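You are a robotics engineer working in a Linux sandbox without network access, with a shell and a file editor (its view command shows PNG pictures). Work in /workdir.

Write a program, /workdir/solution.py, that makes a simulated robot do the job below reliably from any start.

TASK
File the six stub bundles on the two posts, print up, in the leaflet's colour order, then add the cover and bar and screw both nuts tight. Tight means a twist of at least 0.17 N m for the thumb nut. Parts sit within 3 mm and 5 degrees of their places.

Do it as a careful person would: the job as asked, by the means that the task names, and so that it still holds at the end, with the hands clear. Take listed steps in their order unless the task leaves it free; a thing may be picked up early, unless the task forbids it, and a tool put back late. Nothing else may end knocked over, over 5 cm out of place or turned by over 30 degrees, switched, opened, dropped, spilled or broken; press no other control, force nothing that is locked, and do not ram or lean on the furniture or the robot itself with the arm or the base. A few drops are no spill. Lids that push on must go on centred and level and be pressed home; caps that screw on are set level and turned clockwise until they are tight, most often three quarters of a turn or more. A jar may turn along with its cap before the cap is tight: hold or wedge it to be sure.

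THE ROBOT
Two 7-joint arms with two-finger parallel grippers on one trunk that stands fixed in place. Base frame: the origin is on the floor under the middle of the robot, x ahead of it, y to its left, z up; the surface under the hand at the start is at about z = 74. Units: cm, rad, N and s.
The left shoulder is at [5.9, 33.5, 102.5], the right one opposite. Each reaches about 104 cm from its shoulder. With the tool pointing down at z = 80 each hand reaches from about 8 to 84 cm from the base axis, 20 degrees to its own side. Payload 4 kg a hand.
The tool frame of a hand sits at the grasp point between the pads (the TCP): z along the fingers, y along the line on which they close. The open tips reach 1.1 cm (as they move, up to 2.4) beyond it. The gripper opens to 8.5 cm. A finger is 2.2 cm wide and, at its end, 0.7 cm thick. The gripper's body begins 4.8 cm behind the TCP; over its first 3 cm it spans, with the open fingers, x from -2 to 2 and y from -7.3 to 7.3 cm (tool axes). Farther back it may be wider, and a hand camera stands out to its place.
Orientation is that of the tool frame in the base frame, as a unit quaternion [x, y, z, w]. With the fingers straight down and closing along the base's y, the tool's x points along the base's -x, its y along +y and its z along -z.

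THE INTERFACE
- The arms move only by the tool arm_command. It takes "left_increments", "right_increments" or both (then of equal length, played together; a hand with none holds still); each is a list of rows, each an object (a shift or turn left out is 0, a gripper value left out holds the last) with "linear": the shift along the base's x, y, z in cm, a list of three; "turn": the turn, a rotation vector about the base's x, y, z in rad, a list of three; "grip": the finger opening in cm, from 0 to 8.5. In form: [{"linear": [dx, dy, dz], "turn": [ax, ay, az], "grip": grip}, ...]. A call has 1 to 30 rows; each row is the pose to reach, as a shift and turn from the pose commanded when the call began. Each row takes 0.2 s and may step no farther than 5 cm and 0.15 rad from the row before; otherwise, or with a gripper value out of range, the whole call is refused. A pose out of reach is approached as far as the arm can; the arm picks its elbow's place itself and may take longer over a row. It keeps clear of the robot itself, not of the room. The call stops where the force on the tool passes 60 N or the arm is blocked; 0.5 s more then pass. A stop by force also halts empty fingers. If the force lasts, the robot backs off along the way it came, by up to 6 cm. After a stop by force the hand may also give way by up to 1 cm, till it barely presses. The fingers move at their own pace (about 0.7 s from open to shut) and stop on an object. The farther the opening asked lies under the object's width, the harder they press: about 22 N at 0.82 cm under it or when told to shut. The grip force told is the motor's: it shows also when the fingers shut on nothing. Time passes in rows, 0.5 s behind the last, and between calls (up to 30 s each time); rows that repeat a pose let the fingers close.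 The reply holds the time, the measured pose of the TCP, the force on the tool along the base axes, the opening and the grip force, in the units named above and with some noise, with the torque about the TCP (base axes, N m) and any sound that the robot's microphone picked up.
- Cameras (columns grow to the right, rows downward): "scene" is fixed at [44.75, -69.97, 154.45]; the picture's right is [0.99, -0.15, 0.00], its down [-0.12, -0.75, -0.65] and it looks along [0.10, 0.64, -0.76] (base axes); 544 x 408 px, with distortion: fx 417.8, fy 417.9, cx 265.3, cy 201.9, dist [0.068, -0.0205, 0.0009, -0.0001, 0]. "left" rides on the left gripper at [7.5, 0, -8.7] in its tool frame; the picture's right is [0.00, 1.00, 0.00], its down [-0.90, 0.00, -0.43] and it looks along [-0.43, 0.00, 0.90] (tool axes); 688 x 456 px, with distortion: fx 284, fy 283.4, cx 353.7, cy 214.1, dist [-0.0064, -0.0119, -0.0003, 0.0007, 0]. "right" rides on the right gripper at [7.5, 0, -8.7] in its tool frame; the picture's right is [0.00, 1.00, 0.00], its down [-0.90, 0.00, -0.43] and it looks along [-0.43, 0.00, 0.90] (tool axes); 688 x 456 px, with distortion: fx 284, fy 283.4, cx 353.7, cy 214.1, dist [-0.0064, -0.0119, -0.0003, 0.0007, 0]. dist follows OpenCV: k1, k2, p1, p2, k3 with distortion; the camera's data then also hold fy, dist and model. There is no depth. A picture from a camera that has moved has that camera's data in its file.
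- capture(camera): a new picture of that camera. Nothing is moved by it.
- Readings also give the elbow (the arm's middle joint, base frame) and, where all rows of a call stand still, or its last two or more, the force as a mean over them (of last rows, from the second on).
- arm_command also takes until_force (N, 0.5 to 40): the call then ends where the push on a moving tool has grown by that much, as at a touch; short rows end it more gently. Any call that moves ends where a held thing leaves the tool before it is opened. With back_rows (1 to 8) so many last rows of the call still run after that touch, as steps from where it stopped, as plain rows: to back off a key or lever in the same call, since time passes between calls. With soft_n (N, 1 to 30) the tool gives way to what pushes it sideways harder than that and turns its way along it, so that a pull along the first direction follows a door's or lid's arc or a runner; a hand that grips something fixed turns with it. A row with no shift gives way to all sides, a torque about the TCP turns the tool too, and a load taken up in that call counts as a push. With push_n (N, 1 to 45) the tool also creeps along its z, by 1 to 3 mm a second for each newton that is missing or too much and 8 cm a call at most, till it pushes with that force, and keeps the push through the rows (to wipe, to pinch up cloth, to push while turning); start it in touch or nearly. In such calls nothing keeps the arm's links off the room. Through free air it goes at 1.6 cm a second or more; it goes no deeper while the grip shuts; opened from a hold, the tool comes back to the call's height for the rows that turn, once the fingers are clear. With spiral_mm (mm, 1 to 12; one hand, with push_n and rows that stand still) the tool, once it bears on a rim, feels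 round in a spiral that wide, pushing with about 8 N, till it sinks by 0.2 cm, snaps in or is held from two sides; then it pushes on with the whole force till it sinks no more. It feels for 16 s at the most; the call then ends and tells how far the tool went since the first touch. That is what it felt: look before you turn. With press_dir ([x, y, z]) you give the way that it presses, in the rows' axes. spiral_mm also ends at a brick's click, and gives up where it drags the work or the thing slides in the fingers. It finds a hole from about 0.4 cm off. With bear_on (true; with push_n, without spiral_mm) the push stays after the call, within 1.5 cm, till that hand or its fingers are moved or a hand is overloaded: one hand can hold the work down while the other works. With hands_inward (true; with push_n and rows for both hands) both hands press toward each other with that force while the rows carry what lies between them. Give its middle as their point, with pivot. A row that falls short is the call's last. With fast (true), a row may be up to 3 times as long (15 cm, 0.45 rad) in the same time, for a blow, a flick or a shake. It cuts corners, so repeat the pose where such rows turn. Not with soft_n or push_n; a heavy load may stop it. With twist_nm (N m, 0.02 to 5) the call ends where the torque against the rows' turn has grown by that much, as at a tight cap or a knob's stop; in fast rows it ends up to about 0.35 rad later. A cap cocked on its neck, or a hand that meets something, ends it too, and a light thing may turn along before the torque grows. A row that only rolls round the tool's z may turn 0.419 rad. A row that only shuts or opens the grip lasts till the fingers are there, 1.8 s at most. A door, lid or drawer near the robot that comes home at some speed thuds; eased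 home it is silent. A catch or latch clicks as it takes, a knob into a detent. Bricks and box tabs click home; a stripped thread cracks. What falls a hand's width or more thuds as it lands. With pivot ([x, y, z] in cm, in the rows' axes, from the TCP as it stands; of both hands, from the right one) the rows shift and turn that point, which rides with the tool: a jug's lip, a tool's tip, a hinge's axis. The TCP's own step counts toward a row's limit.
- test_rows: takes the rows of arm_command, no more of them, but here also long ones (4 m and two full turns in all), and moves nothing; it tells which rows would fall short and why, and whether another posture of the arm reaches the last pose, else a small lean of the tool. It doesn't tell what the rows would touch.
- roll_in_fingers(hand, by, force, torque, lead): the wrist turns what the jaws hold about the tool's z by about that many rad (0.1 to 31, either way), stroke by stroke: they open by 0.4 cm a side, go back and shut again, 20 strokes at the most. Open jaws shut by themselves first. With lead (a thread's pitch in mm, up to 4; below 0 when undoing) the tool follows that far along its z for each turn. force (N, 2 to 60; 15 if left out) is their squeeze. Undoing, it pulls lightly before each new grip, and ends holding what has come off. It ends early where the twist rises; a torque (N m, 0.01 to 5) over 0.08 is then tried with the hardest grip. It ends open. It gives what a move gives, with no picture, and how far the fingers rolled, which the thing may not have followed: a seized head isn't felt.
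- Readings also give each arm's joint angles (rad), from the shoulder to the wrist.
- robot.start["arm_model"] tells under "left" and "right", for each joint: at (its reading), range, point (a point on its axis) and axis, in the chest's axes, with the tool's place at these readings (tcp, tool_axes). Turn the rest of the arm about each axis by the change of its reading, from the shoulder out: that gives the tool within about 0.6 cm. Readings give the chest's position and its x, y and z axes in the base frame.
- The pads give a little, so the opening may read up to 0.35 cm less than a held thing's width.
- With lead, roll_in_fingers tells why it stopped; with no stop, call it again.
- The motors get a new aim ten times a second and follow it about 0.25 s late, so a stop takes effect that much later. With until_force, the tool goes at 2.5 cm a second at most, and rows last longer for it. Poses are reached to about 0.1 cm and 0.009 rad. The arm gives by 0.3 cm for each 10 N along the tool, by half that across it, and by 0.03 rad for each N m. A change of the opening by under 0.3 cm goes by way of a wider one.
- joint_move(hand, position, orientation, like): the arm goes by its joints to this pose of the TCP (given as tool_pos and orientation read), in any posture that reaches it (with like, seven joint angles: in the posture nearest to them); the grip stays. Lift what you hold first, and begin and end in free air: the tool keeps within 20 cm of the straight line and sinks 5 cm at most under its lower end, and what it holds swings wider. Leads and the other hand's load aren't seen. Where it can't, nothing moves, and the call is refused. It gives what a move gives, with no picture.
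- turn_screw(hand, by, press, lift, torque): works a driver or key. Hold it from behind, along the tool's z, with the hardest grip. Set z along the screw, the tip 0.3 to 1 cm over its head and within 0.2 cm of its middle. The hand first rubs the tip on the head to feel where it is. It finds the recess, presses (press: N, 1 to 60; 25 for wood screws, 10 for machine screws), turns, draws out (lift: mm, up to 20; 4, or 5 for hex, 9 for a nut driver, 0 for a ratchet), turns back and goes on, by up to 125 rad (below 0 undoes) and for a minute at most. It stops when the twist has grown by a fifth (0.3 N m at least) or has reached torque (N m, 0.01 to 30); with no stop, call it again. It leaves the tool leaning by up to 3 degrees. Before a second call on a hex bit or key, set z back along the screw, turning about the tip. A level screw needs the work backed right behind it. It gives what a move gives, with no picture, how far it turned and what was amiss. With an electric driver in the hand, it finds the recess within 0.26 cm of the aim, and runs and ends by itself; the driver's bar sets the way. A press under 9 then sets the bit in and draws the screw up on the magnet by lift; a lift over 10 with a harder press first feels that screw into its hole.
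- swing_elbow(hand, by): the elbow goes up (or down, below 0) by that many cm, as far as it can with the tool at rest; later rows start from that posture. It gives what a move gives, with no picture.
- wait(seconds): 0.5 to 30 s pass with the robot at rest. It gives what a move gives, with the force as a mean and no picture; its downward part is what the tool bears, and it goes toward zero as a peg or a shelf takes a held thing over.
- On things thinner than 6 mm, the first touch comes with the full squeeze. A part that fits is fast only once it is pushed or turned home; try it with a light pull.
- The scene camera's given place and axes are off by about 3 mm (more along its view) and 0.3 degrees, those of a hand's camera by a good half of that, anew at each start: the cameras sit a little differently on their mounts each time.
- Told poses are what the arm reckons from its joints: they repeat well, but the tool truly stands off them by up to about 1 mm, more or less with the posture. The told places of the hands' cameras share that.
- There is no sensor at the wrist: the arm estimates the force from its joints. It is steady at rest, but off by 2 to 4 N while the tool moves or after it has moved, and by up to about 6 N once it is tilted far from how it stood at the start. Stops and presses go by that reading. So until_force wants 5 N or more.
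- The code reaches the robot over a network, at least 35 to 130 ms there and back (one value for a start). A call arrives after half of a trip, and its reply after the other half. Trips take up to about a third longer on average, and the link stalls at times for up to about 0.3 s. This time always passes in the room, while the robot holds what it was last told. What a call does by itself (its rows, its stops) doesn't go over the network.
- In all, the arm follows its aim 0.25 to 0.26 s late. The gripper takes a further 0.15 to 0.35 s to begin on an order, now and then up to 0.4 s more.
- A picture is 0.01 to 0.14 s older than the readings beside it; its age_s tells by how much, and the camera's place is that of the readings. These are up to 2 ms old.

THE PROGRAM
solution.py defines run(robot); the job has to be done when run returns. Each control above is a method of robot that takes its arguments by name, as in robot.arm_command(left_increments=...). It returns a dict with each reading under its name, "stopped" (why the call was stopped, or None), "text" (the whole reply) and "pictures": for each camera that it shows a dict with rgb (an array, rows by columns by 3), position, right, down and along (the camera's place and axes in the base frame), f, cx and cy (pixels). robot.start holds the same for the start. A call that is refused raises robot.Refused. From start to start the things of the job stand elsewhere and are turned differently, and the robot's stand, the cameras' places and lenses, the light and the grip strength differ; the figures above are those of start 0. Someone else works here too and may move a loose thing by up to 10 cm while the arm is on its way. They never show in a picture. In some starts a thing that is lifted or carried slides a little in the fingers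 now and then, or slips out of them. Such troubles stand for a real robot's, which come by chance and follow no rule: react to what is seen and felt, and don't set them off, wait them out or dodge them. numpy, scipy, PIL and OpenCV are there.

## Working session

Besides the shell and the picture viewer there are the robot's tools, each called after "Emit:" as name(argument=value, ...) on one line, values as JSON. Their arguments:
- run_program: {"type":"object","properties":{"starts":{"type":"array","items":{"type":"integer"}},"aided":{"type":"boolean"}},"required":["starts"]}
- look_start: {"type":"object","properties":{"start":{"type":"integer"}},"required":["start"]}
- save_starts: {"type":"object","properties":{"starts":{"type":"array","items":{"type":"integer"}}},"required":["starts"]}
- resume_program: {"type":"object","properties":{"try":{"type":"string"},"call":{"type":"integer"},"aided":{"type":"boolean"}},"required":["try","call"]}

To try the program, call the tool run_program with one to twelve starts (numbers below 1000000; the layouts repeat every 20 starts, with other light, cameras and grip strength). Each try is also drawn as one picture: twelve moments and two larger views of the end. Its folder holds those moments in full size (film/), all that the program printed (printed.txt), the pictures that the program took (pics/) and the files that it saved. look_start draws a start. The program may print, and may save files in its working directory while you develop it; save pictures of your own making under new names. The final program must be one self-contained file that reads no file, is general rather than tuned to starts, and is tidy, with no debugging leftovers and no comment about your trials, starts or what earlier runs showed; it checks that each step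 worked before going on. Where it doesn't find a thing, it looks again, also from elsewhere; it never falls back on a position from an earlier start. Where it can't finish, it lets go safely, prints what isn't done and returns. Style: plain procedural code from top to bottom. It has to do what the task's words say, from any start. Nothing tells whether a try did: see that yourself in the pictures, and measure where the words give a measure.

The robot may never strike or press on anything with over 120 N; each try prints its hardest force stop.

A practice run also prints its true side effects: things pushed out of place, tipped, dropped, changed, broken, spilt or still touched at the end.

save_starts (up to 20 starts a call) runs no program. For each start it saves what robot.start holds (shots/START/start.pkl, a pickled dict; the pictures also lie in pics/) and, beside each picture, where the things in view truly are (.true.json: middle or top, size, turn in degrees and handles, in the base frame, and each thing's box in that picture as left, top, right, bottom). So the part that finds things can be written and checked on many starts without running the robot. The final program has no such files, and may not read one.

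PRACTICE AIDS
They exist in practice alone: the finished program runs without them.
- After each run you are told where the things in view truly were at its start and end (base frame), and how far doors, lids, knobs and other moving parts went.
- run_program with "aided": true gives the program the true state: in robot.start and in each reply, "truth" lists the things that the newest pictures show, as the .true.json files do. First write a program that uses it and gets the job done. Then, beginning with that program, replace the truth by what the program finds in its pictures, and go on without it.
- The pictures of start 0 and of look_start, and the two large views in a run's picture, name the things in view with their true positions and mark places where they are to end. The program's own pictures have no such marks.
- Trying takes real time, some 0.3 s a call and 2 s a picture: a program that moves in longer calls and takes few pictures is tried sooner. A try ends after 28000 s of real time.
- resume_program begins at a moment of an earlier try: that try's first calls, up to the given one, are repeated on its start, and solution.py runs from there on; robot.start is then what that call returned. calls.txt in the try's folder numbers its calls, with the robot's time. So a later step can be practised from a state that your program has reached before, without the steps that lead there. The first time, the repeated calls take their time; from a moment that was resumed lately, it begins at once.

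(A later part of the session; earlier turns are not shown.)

View /tmp/m231.png

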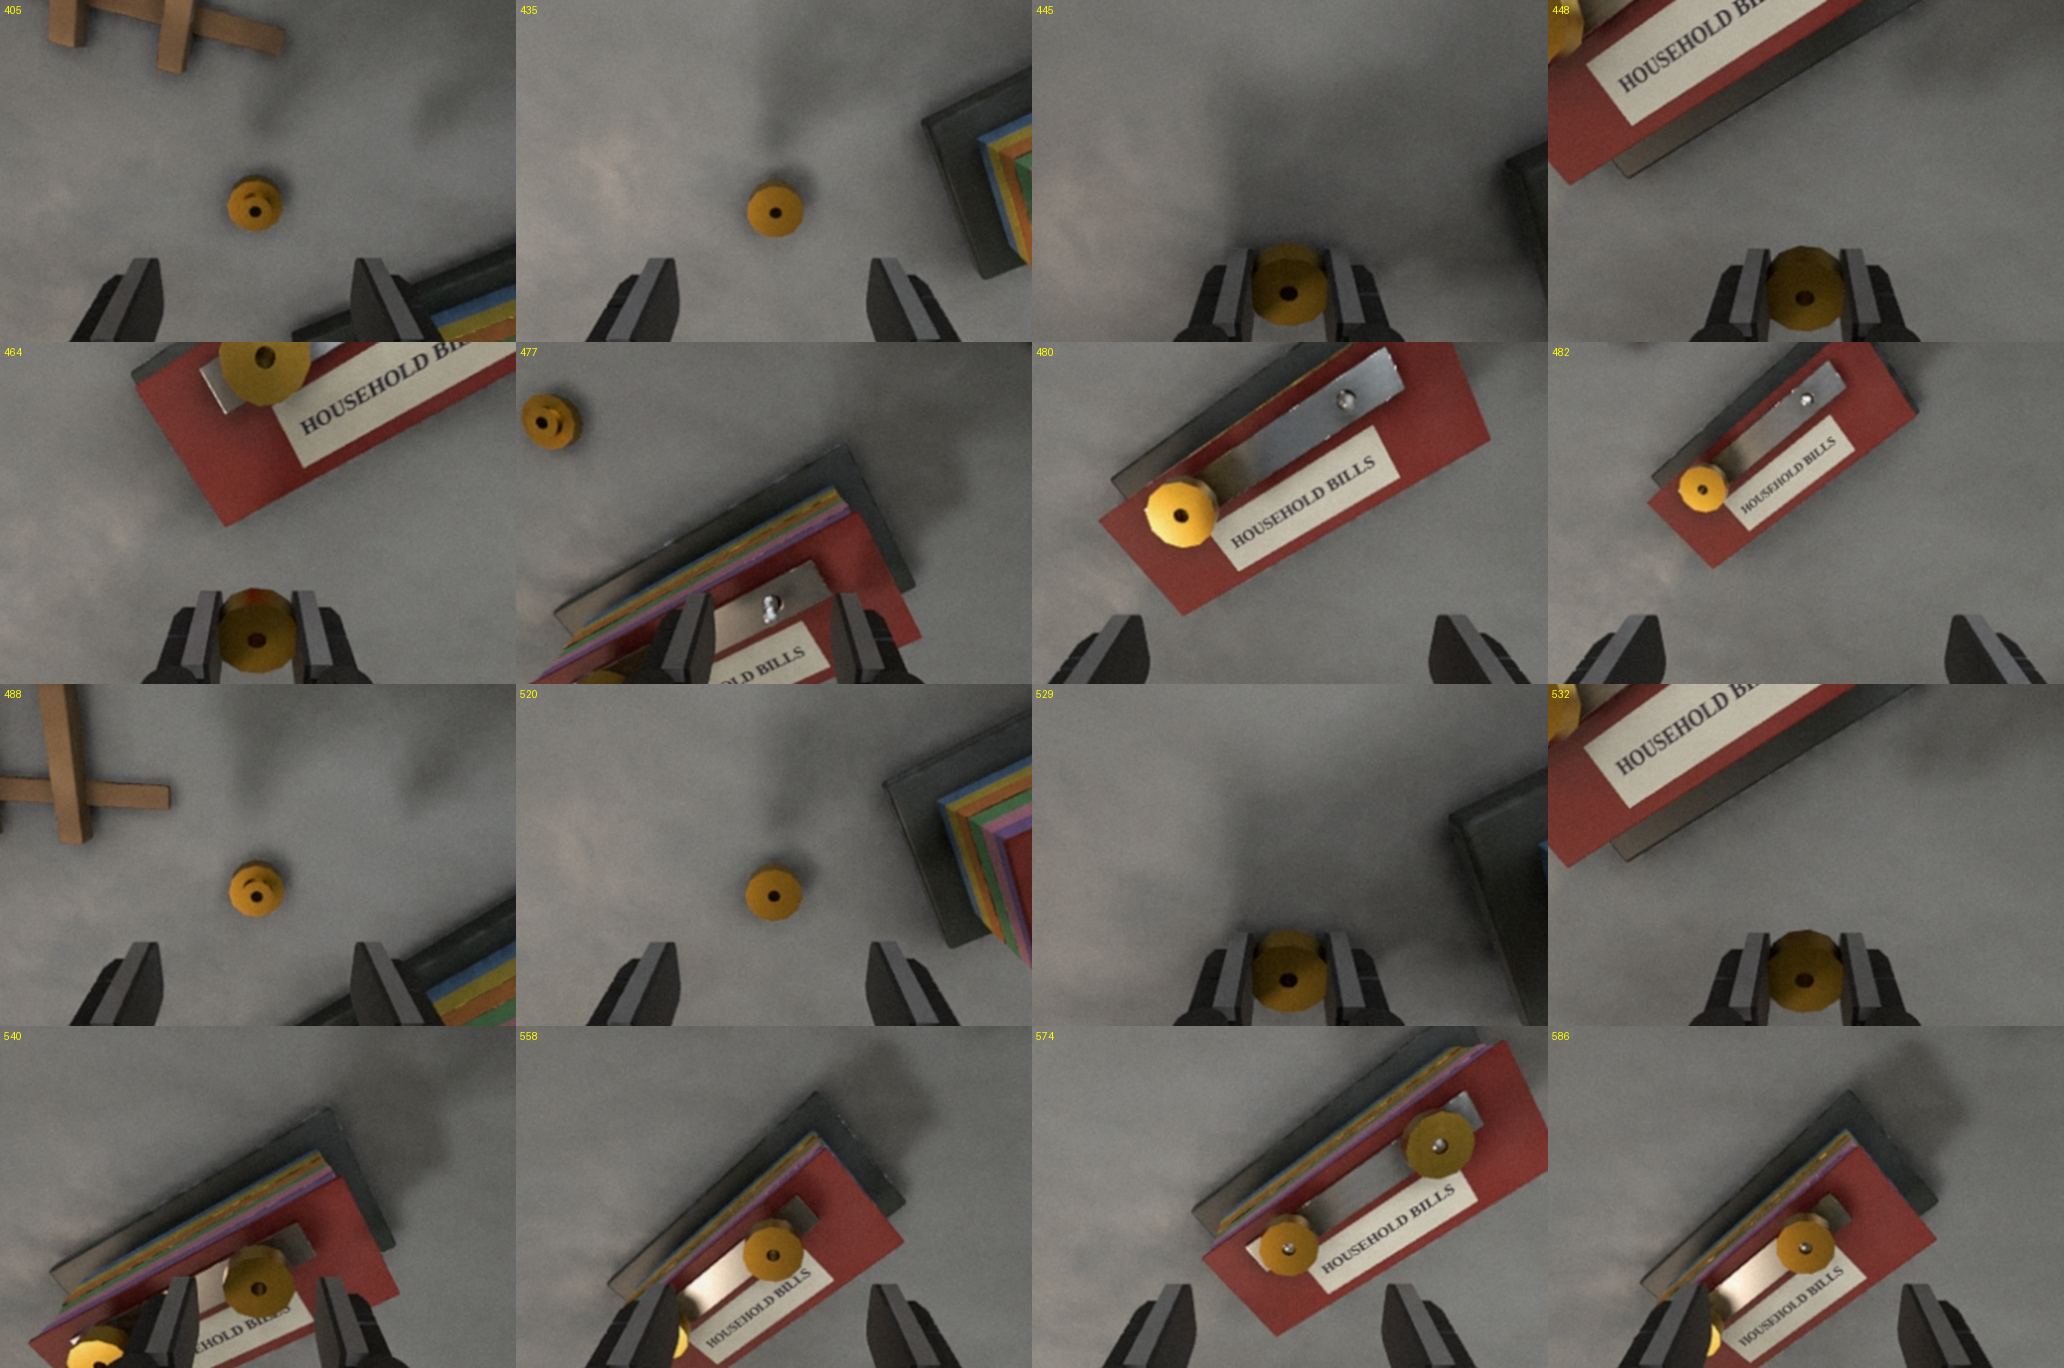

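```bash
cd /workdir/dev; wc -l s*.py; cat s5_job.py
```

```text
  174 s0_head.py
  486 s1_vision.py
  250 s2_motion.py
  246 s3_plan.py
  255 s4_look.py
  426 s5_job.py
 1837 total
# ---------------------------------------------------------------- handling the parts

def fit_load(view, load):
    """Measure how the load sits in the fingers, and hide from the view what lies behind it."""
    name, kind = load["name"], kind_of(load["name"])
    model, expected = outline(kind), view["tool"] @ load["held"]
    pose, support = refine([view], model, best_match(view, model, nudged(expected, lattice(
        span(0.5, 0.07), span(0.5, 0.07), [0], [0], [0], [0]))), [0.5, 0.5, 0.05, 0.01, 0.01, 0.03], expected)
    if support < 0.85:
        slides = lattice(span(2.0, 0.12), [0], span(0.8, 0.16), [0], span(0.3, 0.025), [0])
        pads = view["tool"] @ flat(z=tip_reach(load["width"]) - 0.4)
        slid = best_match(view, model, nudged(pads, slides) @ inverse(pads) @ expected)
        slid, slid_support = refine([view], model, slid, [0.5, 0.2, 0.3, 0.05, 0.1, 0.03])
        if slid_support > support + 0.05:
            pose, support = slid, slid_support
    if support < 0.5 or support + colour_match(view, name, pose) < 0.85:
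        raise Trouble("it does not sit in the fingers as it should")
    load["held"] = inverse(view["tool"]) @ pose
    view["solids"] = [box(pose @ flat(z=0.1), np.add(SIZE[kind], 0.3))]


def work_free(job, name):
    """Drag a part to a freer place with the finger tips bearing on it, or else shove it; see how it lies then."""
    drag = choose_drag(job, name)
    hand, poses = drag or choose_shove(job, name)
    take_over(job, hand)
    rise(job, hand)
    set_grip(job, hand, 1.0)
    travel(job, hand, within_reach(job, hand, raised(poses[0], 2.5)))
    shift = (poses[-1] - poses[0])[:3, 3] * [1, 1, 0]
    if drag:
        feel_down(job, hand, 3.5)
        shares = np.linspace(0, 1, int(length(shift) / 0.5) + 1)[1:]
        send(job, hand, [{"linear": (share * shift).tolist()} for share in shares], push_n=8.0, press_dir=[0, 0, -1])
        job["aim"][hand] = tool(job, hand)
    else:
        follow(job, hand, path(job, hand, poses, 0.5), touch=10.0)
    job["things"][name] = frame(shift) @ job["things"][name]
    job["handled"].add(name)
    rise(job, hand)
    find_again(job, name)


def approach(job, name):
    """Bring a hand over the part; gives the hand, the pose to grasp at, and the near view if it showed the part."""
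    view, hidden = None, False
    for _ in range(8):
        part = job["things"][name]
        choice = choose_grasp(job, name, part)
        if choice is None:
            work_free(job, name)
            view = None
            continue
        hand, grasp = choice
        if view and hand == job["hand"]:
            return hand, grasp, view
        take_over(job, hand)
        over = within_reach(job, hand, grasp @ flat(z=-6.0), (0, 0, 8.0))
        travel(job, hand, over, grip=max(6.0, opening_for(kind_of(name))))
        if hidden or not lies_level(job, name, part):
            return hand, grasp, None
        view = look_past(job, hand, "leaflet", "file")
        pose, belief = fit_part(view, name, part, [level - part[2, 3] for level in levels(job, name)], room=1.5)
        if belief > 0.55:
            note(job, name, pose)
        else:
            find_again(job, name)
            view, hidden = None, apart(job["things"][name], part)[0] < 0.5
    raise Trouble("it could not be made out from near by")


def lies_overturned(job, hand, name, grasp, view):
    """Whether the part lies with its print down, or a nut that has been handled with its collar up."""
    kind, part = kind_of(name), job["things"][name]
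    if kind in ("bundle", "cover"):
        return ink_share(view, part) < 0.025
    if kind == "bar" or name not in job["handled"]:
        return False
    # The tips pass by a collar and come down on the wider head.
    travel(job, hand, raised(grasp, 2.4), grip=1.7)
    centre_on(job, hand, raised(grasp, 1.8))
    felt = feel_down(job, hand, 1.4)
    move(job, hand, raised(grasp, 2.4))
    return felt < part[2, 3] - NUT_COLLAR_HEIGHT / 2


def close_on(job, hand, name, part):
    """Shut the fingers on the part that is at this pose; gives the load."""
    kind = kind_of(name)
    set_grip(job, hand, SIZE[kind][1] - (0.6 if kind == "cover" else 0.9))
    width = job["now"][hand + "_width"]
    if abs(width - SIZE[kind][1]) > 0.4:
        raise Trouble("the fingers did not close on it")
    return {"hand": hand, "name": name, "width": width, "held": inverse(tool(job, hand)) @ part}


def pick_up(job, name):
    """Grasp the part and lift it; gives the load, whether it is held squarely, and whether it is overturned."""
    kind = kind_of(name)
    hand, grasp, view = approach(job, name)
    part, opening = job["things"][name], opening_for(kind)
    square = bool(view) and lies_level(job, name, part) and held_squarely(kind, inverse(grasp) @ part)
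    overturned = square and lies_overturned(job, hand, name, grasp, view)
    travel(job, hand, grasp @ flat(z=-SIZE[kind][2] - 1.0), grip=opening if opening < 6 else None)
    if on_table(job, name, part):
        # The open tips feel for the table, and then make room for what they gain in closing.
        touching = raised(grasp, job["table"] - apply(grasp, finger_tips(opening))[:, 2].min())
        touched = follow(job, hand, path(job, hand, [grasp, raised(touching, -0.6)], 0.3), touch=7.0)
        higher = tool(job, hand)[2, 3] - touching[2, 3] if touched else 0.0
        if higher > 0.25:
            raise Trouble("a finger came down on something")
        part = raised(part, higher)
        move(job, hand, raised(grasp, higher + NUT_COLLAR_HEIGHT * (overturned and kind == "nut")))
    elif move(job, hand, grasp, step=0.3, touch=7.0) and apart(tool(job, hand), grasp)[0] > 0.3:
        raise Trouble("a finger came down on something")
    load = close_on(job, hand, name, part)
    if square and not overturned:
        fit_load(look(job, hand), load)
    job["load"] = load
    job["handled"].add(name)
    move(job, hand, within_reach(job, hand, raised(tool(job, hand), 3.5)), step=1.2)
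    if not square:
        rise(job, hand)
    return load, square and held_squarely(kind, load["held"]), overturned


def turn_over(job, load):
    """Pass the load to the other hand, which takes it from its other face; gives the new load."""
    giver, taker, kind = load["hand"], OTHER[load["hand"]], kind_of(load["name"])
    place = np.array([50.0, 0.0, job["table"] + 21])
    travel(job, giver, tool_pose(place + [0, 5 * SIDE[giver], 0], np.pi))
    travel(job, giver, tool_pose(place, np.pi, (-SIDE[giver] * np.pi / 2, 0, 0)))
    turned = other_face(kind, tool(job, giver) @ load["held"])
    # A nut is taken crosswise, by the half of its head that stands out; a plate beside the giver's fingers.
    shift, bite, axis = (0.0, 0.5, 2) if kind == "nut" else (3.3, SIZE[kind][2] + 0.3, 0)
    grasps = [turned @ grasp_of(kind, yaw, shift=shift, bite=bite) for yaw in grasp_yaws(kind)]
    grasp = max(grasps, key=lambda pose: pose[axis, 0])
    travel(job, taker, grasp @ flat(z=-6.0), grip=min(8.5, opening_for(kind) + 1.5))
    travel(job, taker, grasp)
    job["load"], job["hand"] = close_on(job, taker, load["name"], turned), taker
    set_grip(job, giver, 8.5)
    travel(job, giver, tool(job, giver) @ flat(z=-8.0))
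    park(job, giver)
    travel(job, taker, tool_pose(place + [0, 5 * SIDE[taker], 0], np.pi))
    return job["load"]


def let_go(job):
    """Open the fingers; till more is known, the part is taken to lie on the table below them."""
    load, job["load"] = job["load"], None
    place = tool(job, load["hand"]) @ load["held"]
    job["things"][load["name"]] = flat(*place[:2, 3], levels(job, load["name"])[0], yaw_of(place))
    set_grip(job, load["hand"], opening_for(kind_of(load["name"])))


def put_down(job, load):
    """Set the load on bare table, from where it can be taken anew."""
    hand, shunned = load["hand"], []
    for _ in range(3):
        goal = choose_place(job, load, shunned)
        travel(job, hand, raised(goal, 3.2))
        move(job, hand, raised(goal, -0.5), step=0.4, touch=7.0)
        lowest = lowest_of(hand_balls(load["width"]), tool(job, hand))
        if min(lowest - job["table"], tool(job, hand)[2, 3] - goal[2, 3]) < 0.5:
            break
        shunned.append(goal)
        move(job, hand, raised(goal, 4.0))
    else:
        move(job, hand, goal, step=0.4, touch=7.0)
    let_go(job)
    move(job, hand, tool(job, hand) @ flat(z=-4.0), step=2.0)


def look_beside_load(job, load, seat, number):
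    """From one side of the file or the other, measure the held part and the posts in one picture."""
    hand, kind = load["hand"], kind_of(load["name"])
    over = over_posts(job, hand, load["name"], load["held"], seat, 1.5)
    middle = apply(inverse(over), job["things"]["file"][:3, 3])
    back, aside = {"nut": (8.0, 4.0), "bar": (4.0, 8.0)}.get(kind, (2.0, 11.0))
    sides = [over @ flat(middle[0] - back, middle[1] + side * aside) for side in (-1, 1)]
    sides.sort(key=lambda pose: apply(inverse(job["things"]["file"]), pose[:3, 3])[1]
               + 20 * max(0.0, length(wrist_way(job, hand, pose)) - WRIST_REACH[1]))
    sides = [above_everything(job, hand, within_reach(job, hand, pose)) for pose in sides]
    sides = [pose for pose in sides if reachable(job, hand, pose)
             and clearance(solids_of(job, "leaflet"), hand_balls(6.0, load), pose) > 1.5] or [over]
    travel(job, hand, sides[(number + job["mishaps"]) % len(sides)])
    view = look(job, hand)
    fit_load(view, load)
    if not held_squarely(kind, load["held"]):
        raise Trouble("it slid in the fingers")
    return sight_file(job, view)


def height_on_file(job, load):
    """How far the underside of the held part is above the file's base."""
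    part = tool(job, load["hand"]) @ load["held"]
    return part[2, 3] - SIZE[kind_of(load["name"])][2] - job["things"]["file"][2, 3]


def find_posts(job, load, seat):
    """Lower the held part till the posts enter its holes, trying round about if they don't; gives the aim."""
    hand, name = load["hand"], load["name"]
    near, far = circle((0, 0), 0.12, 6)[:, :2], circle((0, 0), 0.23, 8)[:, :2]
    unseen = 0
    for number, offsets in enumerate((near[::2], near[1::2], far[::2], far[1::2])):
        if not look_beside_load(job, load, seat, number):
            unseen += 1
            if unseen == 2:
                raise Trouble("the file is not where it was")
            continue
        move(job, hand, over_posts(job, hand, name, load["held"], seat, 1.5))
        for x, y in [(0.0, 0.0), *offsets]:
            aim = flat(x, y) @ seat
            centre_on(job, hand, over_posts(job, hand, name, load["held"], aim, 0.3))
            move(job, hand, over_posts(job, hand, name, load["held"], aim, -0.7), step=0.14, touch=6.0)
            if height_on_file(job, load) < POST_HEIGHT - 0.45:
                return aim
        move(job, hand, over_posts(job, hand, name, load["held"], aim, 1.5), step=1.0)
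    raise Trouble("its holes did not find the posts")


def slide_down(job, load, aim):
    """Slide the held part down the posts till it rests, easing it sideways where it catches."""
    hand, name = load["hand"], load["name"]
    floor = aim[2, 3] - SIZE[kind_of(name)][2]
    tries = [(0.0, 0.0, 8.0), (0.0, 0.0, 12.0)] + [(x, y, 14.0) for x, y in circle((0, 0), 0.08, 5)[:, :2]]
    for x, y, force in tries:
        eased, goal = (over_posts(job, hand, name, load["held"], flat(x, y) @ aim, height - POST_HEIGHT)
                       for height in (height_on_file(job, load) + 0.25, floor - 0.3))
        if x or y:
            move(job, hand, eased)
        move(job, hand, goal, step=0.4, touch=force)
        if height_on_file(job, load) < floor + 0.1:
            return
    if height_on_file(job, load) > floor + 0.3:
        raise Trouble("it jammed on the posts")


def lies_at(job, view, name, seat):
    """Whether the view shows the part at this seat of the file."""
    model, expected = rim(kind_of(name)), job["things"]["file"] @ seat
    start = best_match(view, model, nudged(expected, lattice(span(0.3, 0.1), span(0.3, 0.1), [0], [0], [0], [0])))
    pose, support = refine([view], model, start, [0.3, 0.3, 0.1, 0.01, 0.01, 0.05], expected)
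    distance, angle = apart(pose, expected)
    return support > 0.55 and distance < 0.4 and angle < 0.08 and colour_match(view, name, pose) > 0.8


def count_if_filed(job, view, name):
    """Enter the part in the stack if the view shows it on the posts; tells whether it does."""
    for seat, post in seats(job, name):
        if lies_at(job, view, name, seat):
            del job["things"][name]
            job["stack"].append(name)
            job["nutted"] |= {post} - {None}
            return True
    return False


def screw_down(job, post):
    """Turn the nut on this post; tells whether it withstood the torque and is felt to be down on the bar."""
    seat = (*POSTS[post], stack_height(job["stack"]) + SIZE["nut"][2])
    point = apply(job["things"]["file"], seat)
    hand = min(SIDE, key=lambda side: max(70, stretch(job, side, point)) + 0.5 * (side != job["hand"]))
    take_over(job, hand)
    yaw = bearing(job, hand, point) + np.pi
    travel(job, hand, within_reach(job, hand, tool_pose(point + 6 * UP, yaw)), grip=6.0)
    if not sight_file(job, look(job, hand)):
        raise Trouble("the file is not where it was")
    point = apply(job["things"]["file"], seat)
    grasp = within_reach(job, hand, flat(*point, yaw) @ raised(grasp_of("nut"), 0.15))
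    travel(job, hand, raised(grasp, 2.5), grip=opening_for("nut"))
    start = raised(grasp, 0.0 if post in job["tight"] else 0.45)
    if move(job, hand, start, step=0.4, touch=8.0):
        raise Trouble("a finger came down on something")
    centre_on(job, hand, start)
    for _ in range(4):
        job["now"] = job["robot"].roll_in_fingers(hand=hand, by=31.0, lead=THREAD_PITCH_MM, torque=ASKED_TORQUE)
        job["aim"][hand] = tool(job, hand)
        if job["now"]["stopped"] or job["aim"][hand][2, 3] < grasp[2, 3] - 0.15:
            break
    told = job["now"]["stopped"] or ""
    twisted = "torque asked for" in told or any(float(nm) >= ENOUGH_TORQUE for nm in re.findall(r"(\d\.\d+) N m", told))
    move(job, hand, raised(grasp, 2.2))
    set_grip(job, hand, 1.0)
    down = abs(feel_down(job, hand, 1.7) - point[2]) < 0.2
    rise(job, hand)
    return twisted and down


# ---------------------------------------------------------------- the job

def recover(job):
    """After a mishap: open the fingers that hold no load, lift the hand clear, and set down what is still held."""
    if job["load"] and not holding(job):
        let_go(job)
    for hand in SIDE:
        if not load_of(job, hand) and job["now"][hand + "_grip_force"] > 2:
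            set_grip(job, hand, min(8.5, job["now"][hand + "_width"] + 1.5))
    rise(job, job["hand"])
    park(job, OTHER[job["hand"]])
    if job["load"]:
        put_down(job, job["load"])


def prepare(job):
    """Read the leaflet, find the things and adjust the cameras, starting over after a mishap; gives the order."""
    for again in range(3):
        try:
            if again:
                recover(job)
            order = find_leaflet(job)
            missing = survey(job, ["file"] + PARTS)
            if missing:
                raise Trouble("not found: " + ", ".join(missing))
            corners = np.vstack([apply(job["things"][name], rim(kind_of(name))[:, :3]) for name in ["file"] + PARTS])
            job["area"] = cv2.convexHull(corners[:, :2].astype(np.float32))
            feel_table(job, job["hand"])
            for hand in (job["hand"], OTHER[job["hand"]]):
                calibrate(job, hand)
            survey(job, PARTS)
            examine_file(job)
            return order
        except (Trouble, job["robot"].Refused) as trouble:
            print("preparing: %s" % trouble)
    raise Trouble("the work could not be prepared")


def carry(job, name):
    """Take the part to the file or, if it isn't held as that needs, to a handier place; tells whether it is filed."""
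    load, square, overturned = pick_up(job, name)
    hand = load["hand"]
    choice = square and not overturned and choose_seat(job, hand, name, load["held"], tool(job, hand))
    if not choice:
        put_down(job, turn_over(job, load) if overturned else load)
        return False
    slide_down(job, load, find_posts(job, load, choice[0]))
    let_go(job)
    rise(job, hand)
    if not count_if_filed(job, look(job, hand), name):
        raise Trouble("it does not lie on the file")
    return True


def add_part(job, name):
    """Put one part on the file. The more often it can't even be lifted, the more is done before the next go."""
    job["mishaps"] = misses = 0
    job["unreached"].clear()
    for _ in range(24):
        try:
            if job["mishaps"]:
                recover(job)
                if count_if_filed(job, examine_file(job), name):
                    return
                if misses in (2, 6):
                    survey(job, [other for other in PARTS if other in job["things"] and other != name])
                find_again(job, name)
                if misses in (3, 5, 7):
                    work_free(job, name)
            if carry(job, name):
                return
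            job["mishaps"] = misses = 0
        except (Trouble, job["robot"].Refused) as trouble:
            print("%s: %s" % (name, trouble))
            job["mishaps"] += 1
            misses = 0 if job["load"] else misses + 1
            if misses > 10:
                break
    raise Trouble("%s could not be put on the file" % name)


def screw_tight(job, post):
    """Turn the nut on this post till it is tight, looking for the file anew after a go that failed."""
    for again in range(5):
        try:
            if again:
                recover(job)
                examine_file(job)
            if screw_down(job, post):
                job["tight"].add(post)
                return
        except (Trouble, job["robot"].Refused) as trouble:
            print("tightening: %s" % trouble)
    job["tight"].discard(post)


def stand_back(job):
    """Empty the hands, if need be by lowering the load where it is, and take them out of the way."""
    for again in range(3):
        try:
            if again and holding(job):
                move(job, job["hand"], raised(tool(job, job["hand"]), -30), step=0.5, touch=7.0)
                let_go(job)
            recover(job)
            return park(job, job["hand"])
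        except (Trouble, job["robot"].Refused) as trouble:
            print("standing back: %s" % trouble)


def new_job(robot):
    start = robot.start
    job = {"robot": robot, "now": start, "table": ROUGH_TABLE_HEIGHT, "hand": "right", "load": None,
           "things": {}, "stack": [], "nutted": set(), "tight": set(), "handled": set(), "searched": [],
           "unreached": [], "mishaps": 0, "correction": {hand: np.zeros(9) for hand in SIDE}}
    job["shoulder"] = {hand: np.add(start["chest position"], start["arm_model"][hand]["point"][0][:2] + [0.0])
                       for hand in SIDE}
    job["mount"] = {hand: inverse(tool(job, hand)) @ told_camera_pose(start["pictures"][hand]) for hand in SIDE}
    job["aim"] = {hand: tool(job, hand) for hand in SIDE}
    return job


def run(robot):
    job = new_job(robot)
    try:
        order = prepare(job)
        for name in order + PARTS[len(order):]:
            add_part(job, name)
        # Each nut is tried once more when both are down.
        for post in (0, 1, 0, 1):
            screw_tight(job, post)
        if len(job["tight"]) < len(POSTS):
            raise Trouble("a nut did not come tight")
        print("Filed %s, the cover and the bar; both nuts are tight." % ", ".join(order))
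    except (Trouble, robot.Refused) as trouble:
        print("Stopped: %s. Not on the file: %s. Nuts not tight: %d." % (
            trouble, ", ".join(name for name in PARTS if name not in job["stack"]) or "nothing", 2 - len(job["tight"])))
    stand_back(job)
```

```bash
cd /workdir/dev; cp /workdir/solution.py final_024.py; mkdir -p v8; cp s*.py v8/; cat build.py; ls; cat show.sh part.sh; cat dbg.py 2>/dev/null | head -200
```

```text
import sys,glob,re
# build.py final | dev | resume job.pkl script.py
src=''.join(open(f).read() for f in sorted(glob.glob('/workdir/dev/s[0-9]_*.py')))
if sys.argv[1]!='final':
    src+=open('/workdir/dev/z_dbg.py').read()
    src+='\nSKIP=%r\n'%(sys.argv[1]=='skip')
    if sys.argv[1]=='resume':
        src+='\nRESUME=%r\nRESUME_CALL=%d\n'%(open(sys.argv[2],'rb').read(), int(re.findall(r'(\d+)\.pkl',sys.argv[2])[0]))+open(sys.argv[3]).read()
    else: src+='\nRESUME=None\n'+(open(sys.argv[2]).read() if sys.argv[2:] else '')
compile(src,'solution.py','exec')
open('/workdir/solution.py','w').write(src)
print(len(src.splitlines()),'lines')
ba0.py
base.py
build.py
dbg.py
e1.py
e10.py
e11.py
e12.py
e13.py
e14.py
e2.py
e20.py
e21.py
e22.py
e3.py
e4.py
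e5.py
e6.py
e7.py
e8.py
e9.py
ed.py
final_016.py
final_024.py
final_v5.py
geo.py
lint.py
mont.py
off.py
old_base.py
part.sh
r18.sh
s0_head.py
s1_vision.py
s2_motion.py
s3_plan.py
s4_look.py
s5_job.py
show.sh
t1.py
t10.py
t11.py
t12.py
t13.py
t14.py
t15.py
t16.py
t17.py
t18.py
t19.py
t2.py
t20.py
t21.py
t3.py
t4.py
t4.sh
t5.py
t6.py
t7.py
t8.py
t9.py
v1
v2
v3
v4
v5
v6
v7
v8
x1.py
x2.py
x3.py
x4.py
x5.py
x6.py
x7.py
x8.py
z_dbg.py
# show.sh RUN : compact log
grep -v '^    \. ' $(ls /workdir/runs/$1/log.txt /workdir/runs/$1/printed.txt 2>/dev/null | head -1) | grep -v -E 'fit_load|fit_file|fit_part|\] grasp |sighting|=====|ink 0\.[123]|ink 0\.0[5-9]|leaflet|calibration|lies_at|feel_table|\] table|ASKEW' | sed "s/'time_s': [0-9.]*, //; s/the twist at the wrist rose to the torque asked for/TORQUE/; s/^ *//" | grep -v -E "TORQUE|fingers rolled|screw_down|on purpose" | cut -c1-150
echo "pokes:" $(awk '/=== add_part/{if(n!="")printf "%s:%d ",n,c; n=$5;c=0} /find_posts [lr] .*touch/{c++} END{print n":"c}' $(ls /workdir/runs/$1/log.txt /workdir/runs/$1/printed.txt 2>/dev/null | head -1))
echo "slides:" $(awk '/=== add_part/{if(n!="")printf "%s:%d ",n,c; n=$5;c=0} /slide_down [lr] /{c++} END{print n":"c}' $(ls /workdir/runs/$1/log.txt /workdir/runs/$1/printed.txt 2>/dev/null | head -1))
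# part.sh RUNDIR FROM TO
awk -v a=$2 -v b=$3 '{ if ($1==".") n=$2; else if ($1 ~ /^\[[0-9]+$/) n=substr($1,2); if (n+0>=a && n+0<=b) print }' $(ls /workdir/runs/$1/log.txt /workdir/runs/$1/printed.txt 2>/dev/null | head -1) | sed 's/; the commanded.*//; s/^    //; s/ (left hand)//; s/ (right hand)//' | cut -c1-190
import pickle
np.set_printoptions(precision=3, suppress=True, linewidth=200)
def st(job, h, tag=''):
    n = job['now']; l, y = lean_and_yaw(tool(job, h))
    print(tag, 't', n['time_s'], n[h+'_tool_pos'], 'yaw %.1f' % np.degrees(y), 'lean', np.degrees(l[:2]).round(1), 'F', n[h+'_force'], 'T', n[h+'_torque'], 'w', n[h+'_width'], 'gf', n[h+'_grip_force'], 'q7', n[h+'_joint angles'][6], n['stopped'] or '', {k: v for k, v in n.items() if not k.startswith(('left', 'right', 'chest', 'text', 'time', 'stopped', 'truth', 'pictures'))} or '')
def snap(job, h, name):
    r = job['robot'].capture(camera=h)
    p = dict(r['pictures'][h]); p['truth'] = r.get('truth')
    if h != 'scene': p['tool'] = tool(job, h); p['width'] = job['now'][h+'_width']
    pickle.dump(p, open(name+'.pkl', 'wb'))
    return p
def tr(r, name, k=0):
    t = [t for t in r['truth'] if name in t['name']][k]
    return flat(t['centre'][0], t['centre'][1], t['foot_top_z'][1], np.radians(t['yaw']))
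def ptr(p, name):
    for t in p['truth']:
        if name in t['name']: print('   truth', t)
```

```bash
cd /workdir/dev; cat s2_motion.py
```

```text
# ---------------------------------------------------------------- reach and room

def tool_pose(position, yaw, lean=(0, 0, 0)):
    return frame(position, turn(lean) @ turn(UP * yaw) @ DOWN)


def lean_and_yaw(pose):
    axis = np.cross(-UP, pose[:3, 2])
    lean = unit(axis) * np.arctan2(length(axis), -pose[2, 2])
    return lean, yaw_of(turn(-lean) @ pose[:3, :3] @ DOWN)


def wrist_way(job, hand, pose):
    """From the shoulder to the wrist, with the tool at this pose."""
    return pose[..., :3, 3] - WRIST_TO_TOOL * pose[..., :3, 2] - job["shoulder"][hand]


def bearing(job, hand, point):
    way = point - job["shoulder"][hand]
    return np.arctan2(way[1], way[0])


def stretch(job, hand, point):
    return length((point - job["shoulder"][hand])[:2])


def wrist_posture(job, hand, pose):
    """With the elbow up: the sine of the wrist's downward bend, and the hand's roll from mid-range."""
    way = wrist_way(job, hand, pose)
    cosine = (way @ way + FOREARM ** 2 - UPPER_ARM ** 2) / (2 * length(way) * FOREARM)
    aside = unit(np.cross(UP, way))
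    hinge = np.cross(turn(aside * np.arccos(np.clip(cosine, -1, 1))) @ unit(way), pose[:3, 2])
    return hinge @ aside, np.arctan2(hinge @ pose[:3, 0], -hinge @ pose[:3, 1])


def roll_of(job, hand):
    return -SIDE[hand] * job["now"][hand + "_joint angles"][6]


def reachable(job, hand, pose):
    if not WRIST_REACH[0] < length(wrist_way(job, hand, pose)) <= WRIST_REACH[1]:
        return False
    bend, roll = wrist_posture(job, hand, pose)
    missed = any(side == hand and np.less(apart(pose, goal), (7.0, 0.5)).all() for side, goal in job["unreached"])
    return bend > 0.3 and abs(roll) < 2.85 and not missed


def within_reach(job, hand, pose, pivot=(0, 0, 2.0)):
    """The pose, leaned outward about a point of the tool by as much as the arm's length calls for."""
    point = apply(pose, pivot)
    for _ in range(250):
        way = wrist_way(job, hand, pose)
        if length(way) <= WRIST_REACH[1]:
            break
        pose = frame(point, turn(0.004 * unit(np.cross(way, UP)))) @ frame(-point) @ pose
    return pose


def solids_of(job, name):
    pose = job["things"][name]
    if name == "rest":
        rails = [box(pose @ flat(x=x), (1.0, 12.0, REST_HEIGHT)) for x in (-2, 2)]
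        return rails + [box(pose @ flat(y=y, z=-0.6), (12.0, 1.0, 0.6)) for y in (-4.3, 4.3)]
    solids = [box(pose, SIZE[kind_of(name)])]
    if name == "file":
        pile = stack_height(plates_of(job["stack"]))
        solids += [box(pose @ flat(z=pile), SIZE["cover"][:2] + (pile + 0.1,)),
                   box(pose @ flat(0, POSTS[0][1], stack_height(job["stack"])), SIZE["bar"])]
        solids += [box(pose @ flat(x, y, POST_HEIGHT), (2.5 if post in job["nutted"] else 0.6,) * 2 + (POST_HEIGHT,))
                   for post, (x, y) in enumerate(POSTS)]
    return solids


def obstacles(job, *left_out):
    return [solid for name in job["things"] if name not in left_out for solid in solids_of(job, name)]


def hand_balls(opening, load=None):
    """Balls (x, y, z, radius), in the tool's frame, that fill the hand, its camera and what it holds."""
    pad, tip = opening / 2, tip_reach(opening)
    half = [(x, pad + 0.35, tip - 0.35 - back, 0.35) for x in (-0.75, 0, 0.75) for back in (0, 0.7, 1.4)]
    half += [(0, pad + 0.9, tip - 3.0, 1.1), (0, pad + 1.4, tip - 5.2, 1.7), (0, 0.6 * pad + 2.7, -6.5, 2.0),
             (5.5, 2.5, -15, 3.0)]
    balls = half + [(x, -y, z, radius) for x, y, z, radius in half]
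    balls += [(0, 0, -8.5, 3.7), (0, 0, -13, 4.8), (0, 0, -19, 4.8), (0, 0, -25, 5.0), (8, 0, -9.9, 3.2),
              (-5, 0, -12, 2.8)]
    if load:
        kind = kind_of(load["name"])
        radius = SIZE[kind][2] / 2
        balls += [(*point, radius) for point in apply(load["held"], rim(kind)[::2, :3] - UP * radius)]
    return np.array(balls)


def finger_tips(opening):
    """The outer corners of the finger tips, in the tool's frame."""
    return lattice([-1.1, 1.1], [-opening / 2 - 0.7, opening / 2 + 0.7], [tip_reach(opening)])


def lowest_of(balls, pose):
    return (apply(pose, balls[:, :3])[:, 2] - balls[:, 3]).min()


def clearance(solids, balls, poses):
    middles = apply(poses, balls[:, :3])
    return min([(box_distance(solid, middles) - balls[:, 3]).min() for solid in solids], default=99.0)


# ---------------------------------------------------------------- moving

def send(job, hand, rows, **options):
    job["now"] = job["robot"].arm_command(**{hand + "_increments": rows}, **options)
    return job["now"]["stopped"]


def load_of(job, hand):
    return job["load"] if job["load"] and job["load"]["hand"] == hand else None


def holding(job):
    load = job["load"]
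    return bool(load) and job["now"][load["hand"] + "_width"] > load["width"] - 0.3


def path(job, hand, corners, step=4.5):
    """Tool poses, a row apart, from the present one through the corners; the hand rolls the way it can."""
    start, poses = tool(job, hand), []
    roll = roll_of(job, hand) + wrap(wrist_posture(job, hand, start)[1] - roll_of(job, hand))
    for goal in corners:
        (lean, yaw), (new_lean, new_yaw) = lean_and_yaw(start), lean_and_yaw(goal)
        way, swing = goal[:3, 3] - start[:3, 3], wrap(new_yaw - yaw)
        if abs(swing) > 0.1 or length(way[:2]) > 3:
            new_roll = wrist_posture(job, hand, goal)[1]
            needed = new_roll - roll + bearing(job, hand, goal[:3, 3]) - bearing(job, hand, start[:3, 3])
            swing, roll = needed + wrap(swing - needed), new_roll
        count = int(max(length(way) / step, (abs(swing) + length(new_lean - lean)) / 0.14)) + 1
        poses += [tool_pose(start[:3, 3] + share * way, yaw + share * swing, lean + share * (new_lean - lean))
                  for share in np.arange(1, count + 1) / count]
        start = goal
    return poses


def follow(job, hand, poses, grip=None, touch=None):
    """Go through the poses. With touch (N), stop at a touch and tell whether there was one."""
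    options = {"until_force": touch} if touch else {}
    for first in range(0, len(poses), 21):
        aim, piece = job["aim"][hand], poses[first:first + 21]
        rows = [{"linear": (pose[:3, 3] - aim[:3, 3]).tolist(), "turn": turn_of(pose @ inverse(aim)).tolist()}
                for pose in piece]
        if grip is not None and first == 0:
            rows[0]["grip"] = float(grip)
        stopped = send(job, hand, rows, **options)
        # Rows count from the commanded pose, which is known only through what was asked and what is measured.
        reached = tool(job, hand)
        distance, angle = apart(piece[-1], reached)
        job["aim"][hand] = reached if stopped or distance > 0.4 or angle > 0.02 else halfway(piece[-1], reached)
        if job["load"] and not holding(job):
            raise Trouble("it left the fingers")
        if stopped and not touch:
            raise Trouble(stopped)
        if stopped:
            return True
    return False


def move(job, hand, goal, step=4.5, grip=None, touch=None):
    return follow(job, hand, path(job, hand, [goal], step), grip, touch)


def above_everything(job, hand, pose):
    """The pose, raised till the hand and its load would pass over the posts."""
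    lowest = lowest_of(hand_balls(4.0, load_of(job, hand)), pose)
    return within_reach(job, hand, raised(pose, max(0.0, job["table"] + FILE_HEIGHT + 1.6 - lowest)))


def travel(job, hand, goal, grip=None):
    """Go to the goal by the first route that keeps clear of the known things, and come to rest."""
    start = tool(job, hand)
    first, last = above_everything(job, hand, start), above_everything(job, hand, goal)
    inward = [frame(-unit(wrist_way(job, hand, pose) * [1, 1, 0]) * 12 + 3 * UP) @ pose for pose in (first, last)]
    solids = obstacles(job, job["load"] and job["load"]["name"])
    shapes = [hand_balls(opening, load_of(job, hand)) for opening in {job["now"][hand + "_width"], grip} - {None}]
    enough = [min(1.5, clearance(solids, balls, np.array([start, goal])) - 0.1) for balls in shapes]

    def room_on(way):
        poses = np.array(path(job, hand, way, 1.0))
        return np.minimum(enough, [clearance(solids, balls, poses) for balls in shapes]).sum()

    route = max([goal], [first, goal], [last, goal], [first, last, goal], [first, *inward, last, goal], key=room_on)
    follow(job, hand, path(job, hand, route) + [goal], grip)
    if apart(tool(job, hand), goal)[0] > 1.0 or apart(tool(job, hand), goal)[1] > 0.06:
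        job["unreached"].append((hand, goal))
        raise Trouble("the %s arm fell short of its goal" % hand)


def centre_on(job, hand, goal):
    """Repeat a small move till the finger tips stand where the goal has them."""
    for _ in range(3):
        follow(job, hand, path(job, hand, [goal], 2.0) + [goal])
        off = apply(tool(job, hand), (0, 0, 2)) - apply(goal, (0, 0, 2))
        if length(off[:2]) < 0.05 and apart(tool(job, hand), goal)[1] < 0.008:
            return


def set_grip(job, hand, opening):
    send(job, hand, [{"grip": float(opening)}])


def rise(job, hand):
    pose = tool(job, hand)
    if apart(pose, above_everything(job, hand, pose))[0] > 0.5:
        follow(job, hand, path(job, hand, [within_reach(job, hand, raised(pose, 1.0)),
                                           above_everything(job, hand, pose)]))


def wound_up(job, hand):
    """Whether the arm has drifted into a posture in which its joints run out of range."""
    angles = np.array(job["now"][hand + "_joint angles"])
    return angles[[1, 5]].min() < 0 or np.abs(angles[[0, 2, 4]]).max() > 2.0


def park(job, hand):
    """Take the hand aside, and unwind its arm there if need be."""
    place = job["shoulder"][hand] + [32, SIDE[hand] * 16, 0]
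    ahead, roll = bearing(job, hand, place), np.clip(roll_of(job, hand), -2.4, 2.4)
    goal = tool_pose(place, ahead + np.pi + roll)
    if length(tool(job, hand)[:3, 3] - place) > 3:
        rise(job, hand)
        travel(job, hand, goal)
    if wound_up(job, hand):
        elbow_up = [-SIDE[hand] * float(ahead), 0.15, 0.0, 1.8, 0.0, 1.2, -SIDE[hand] * float(roll)]
        job["now"] = job["robot"].joint_move(hand=hand, position=place.tolist(), like=elbow_up,
                                             orientation=Rotation.from_matrix(goal[:3, :3]).as_quat().tolist())
        job["aim"][hand] = tool(job, hand)
        job["unreached"].clear()


def take_over(job, hand):
    """Make this hand the working one, with the other out of its way."""
    park(job, OTHER[hand])
    job["hand"] = hand
    if wound_up(job, hand):
        park(job, hand)


def feel_down(job, hand, depth):
    """Lower the empty hand till it touches, by this depth at most; gives the height of the finger tips."""
    move(job, hand, raised(tool(job, hand), -depth), step=0.22, touch=7.0)
    return apply(tool(job, hand), finger_tips(job["now"][hand + "_width"]))[:, 2].min()
```

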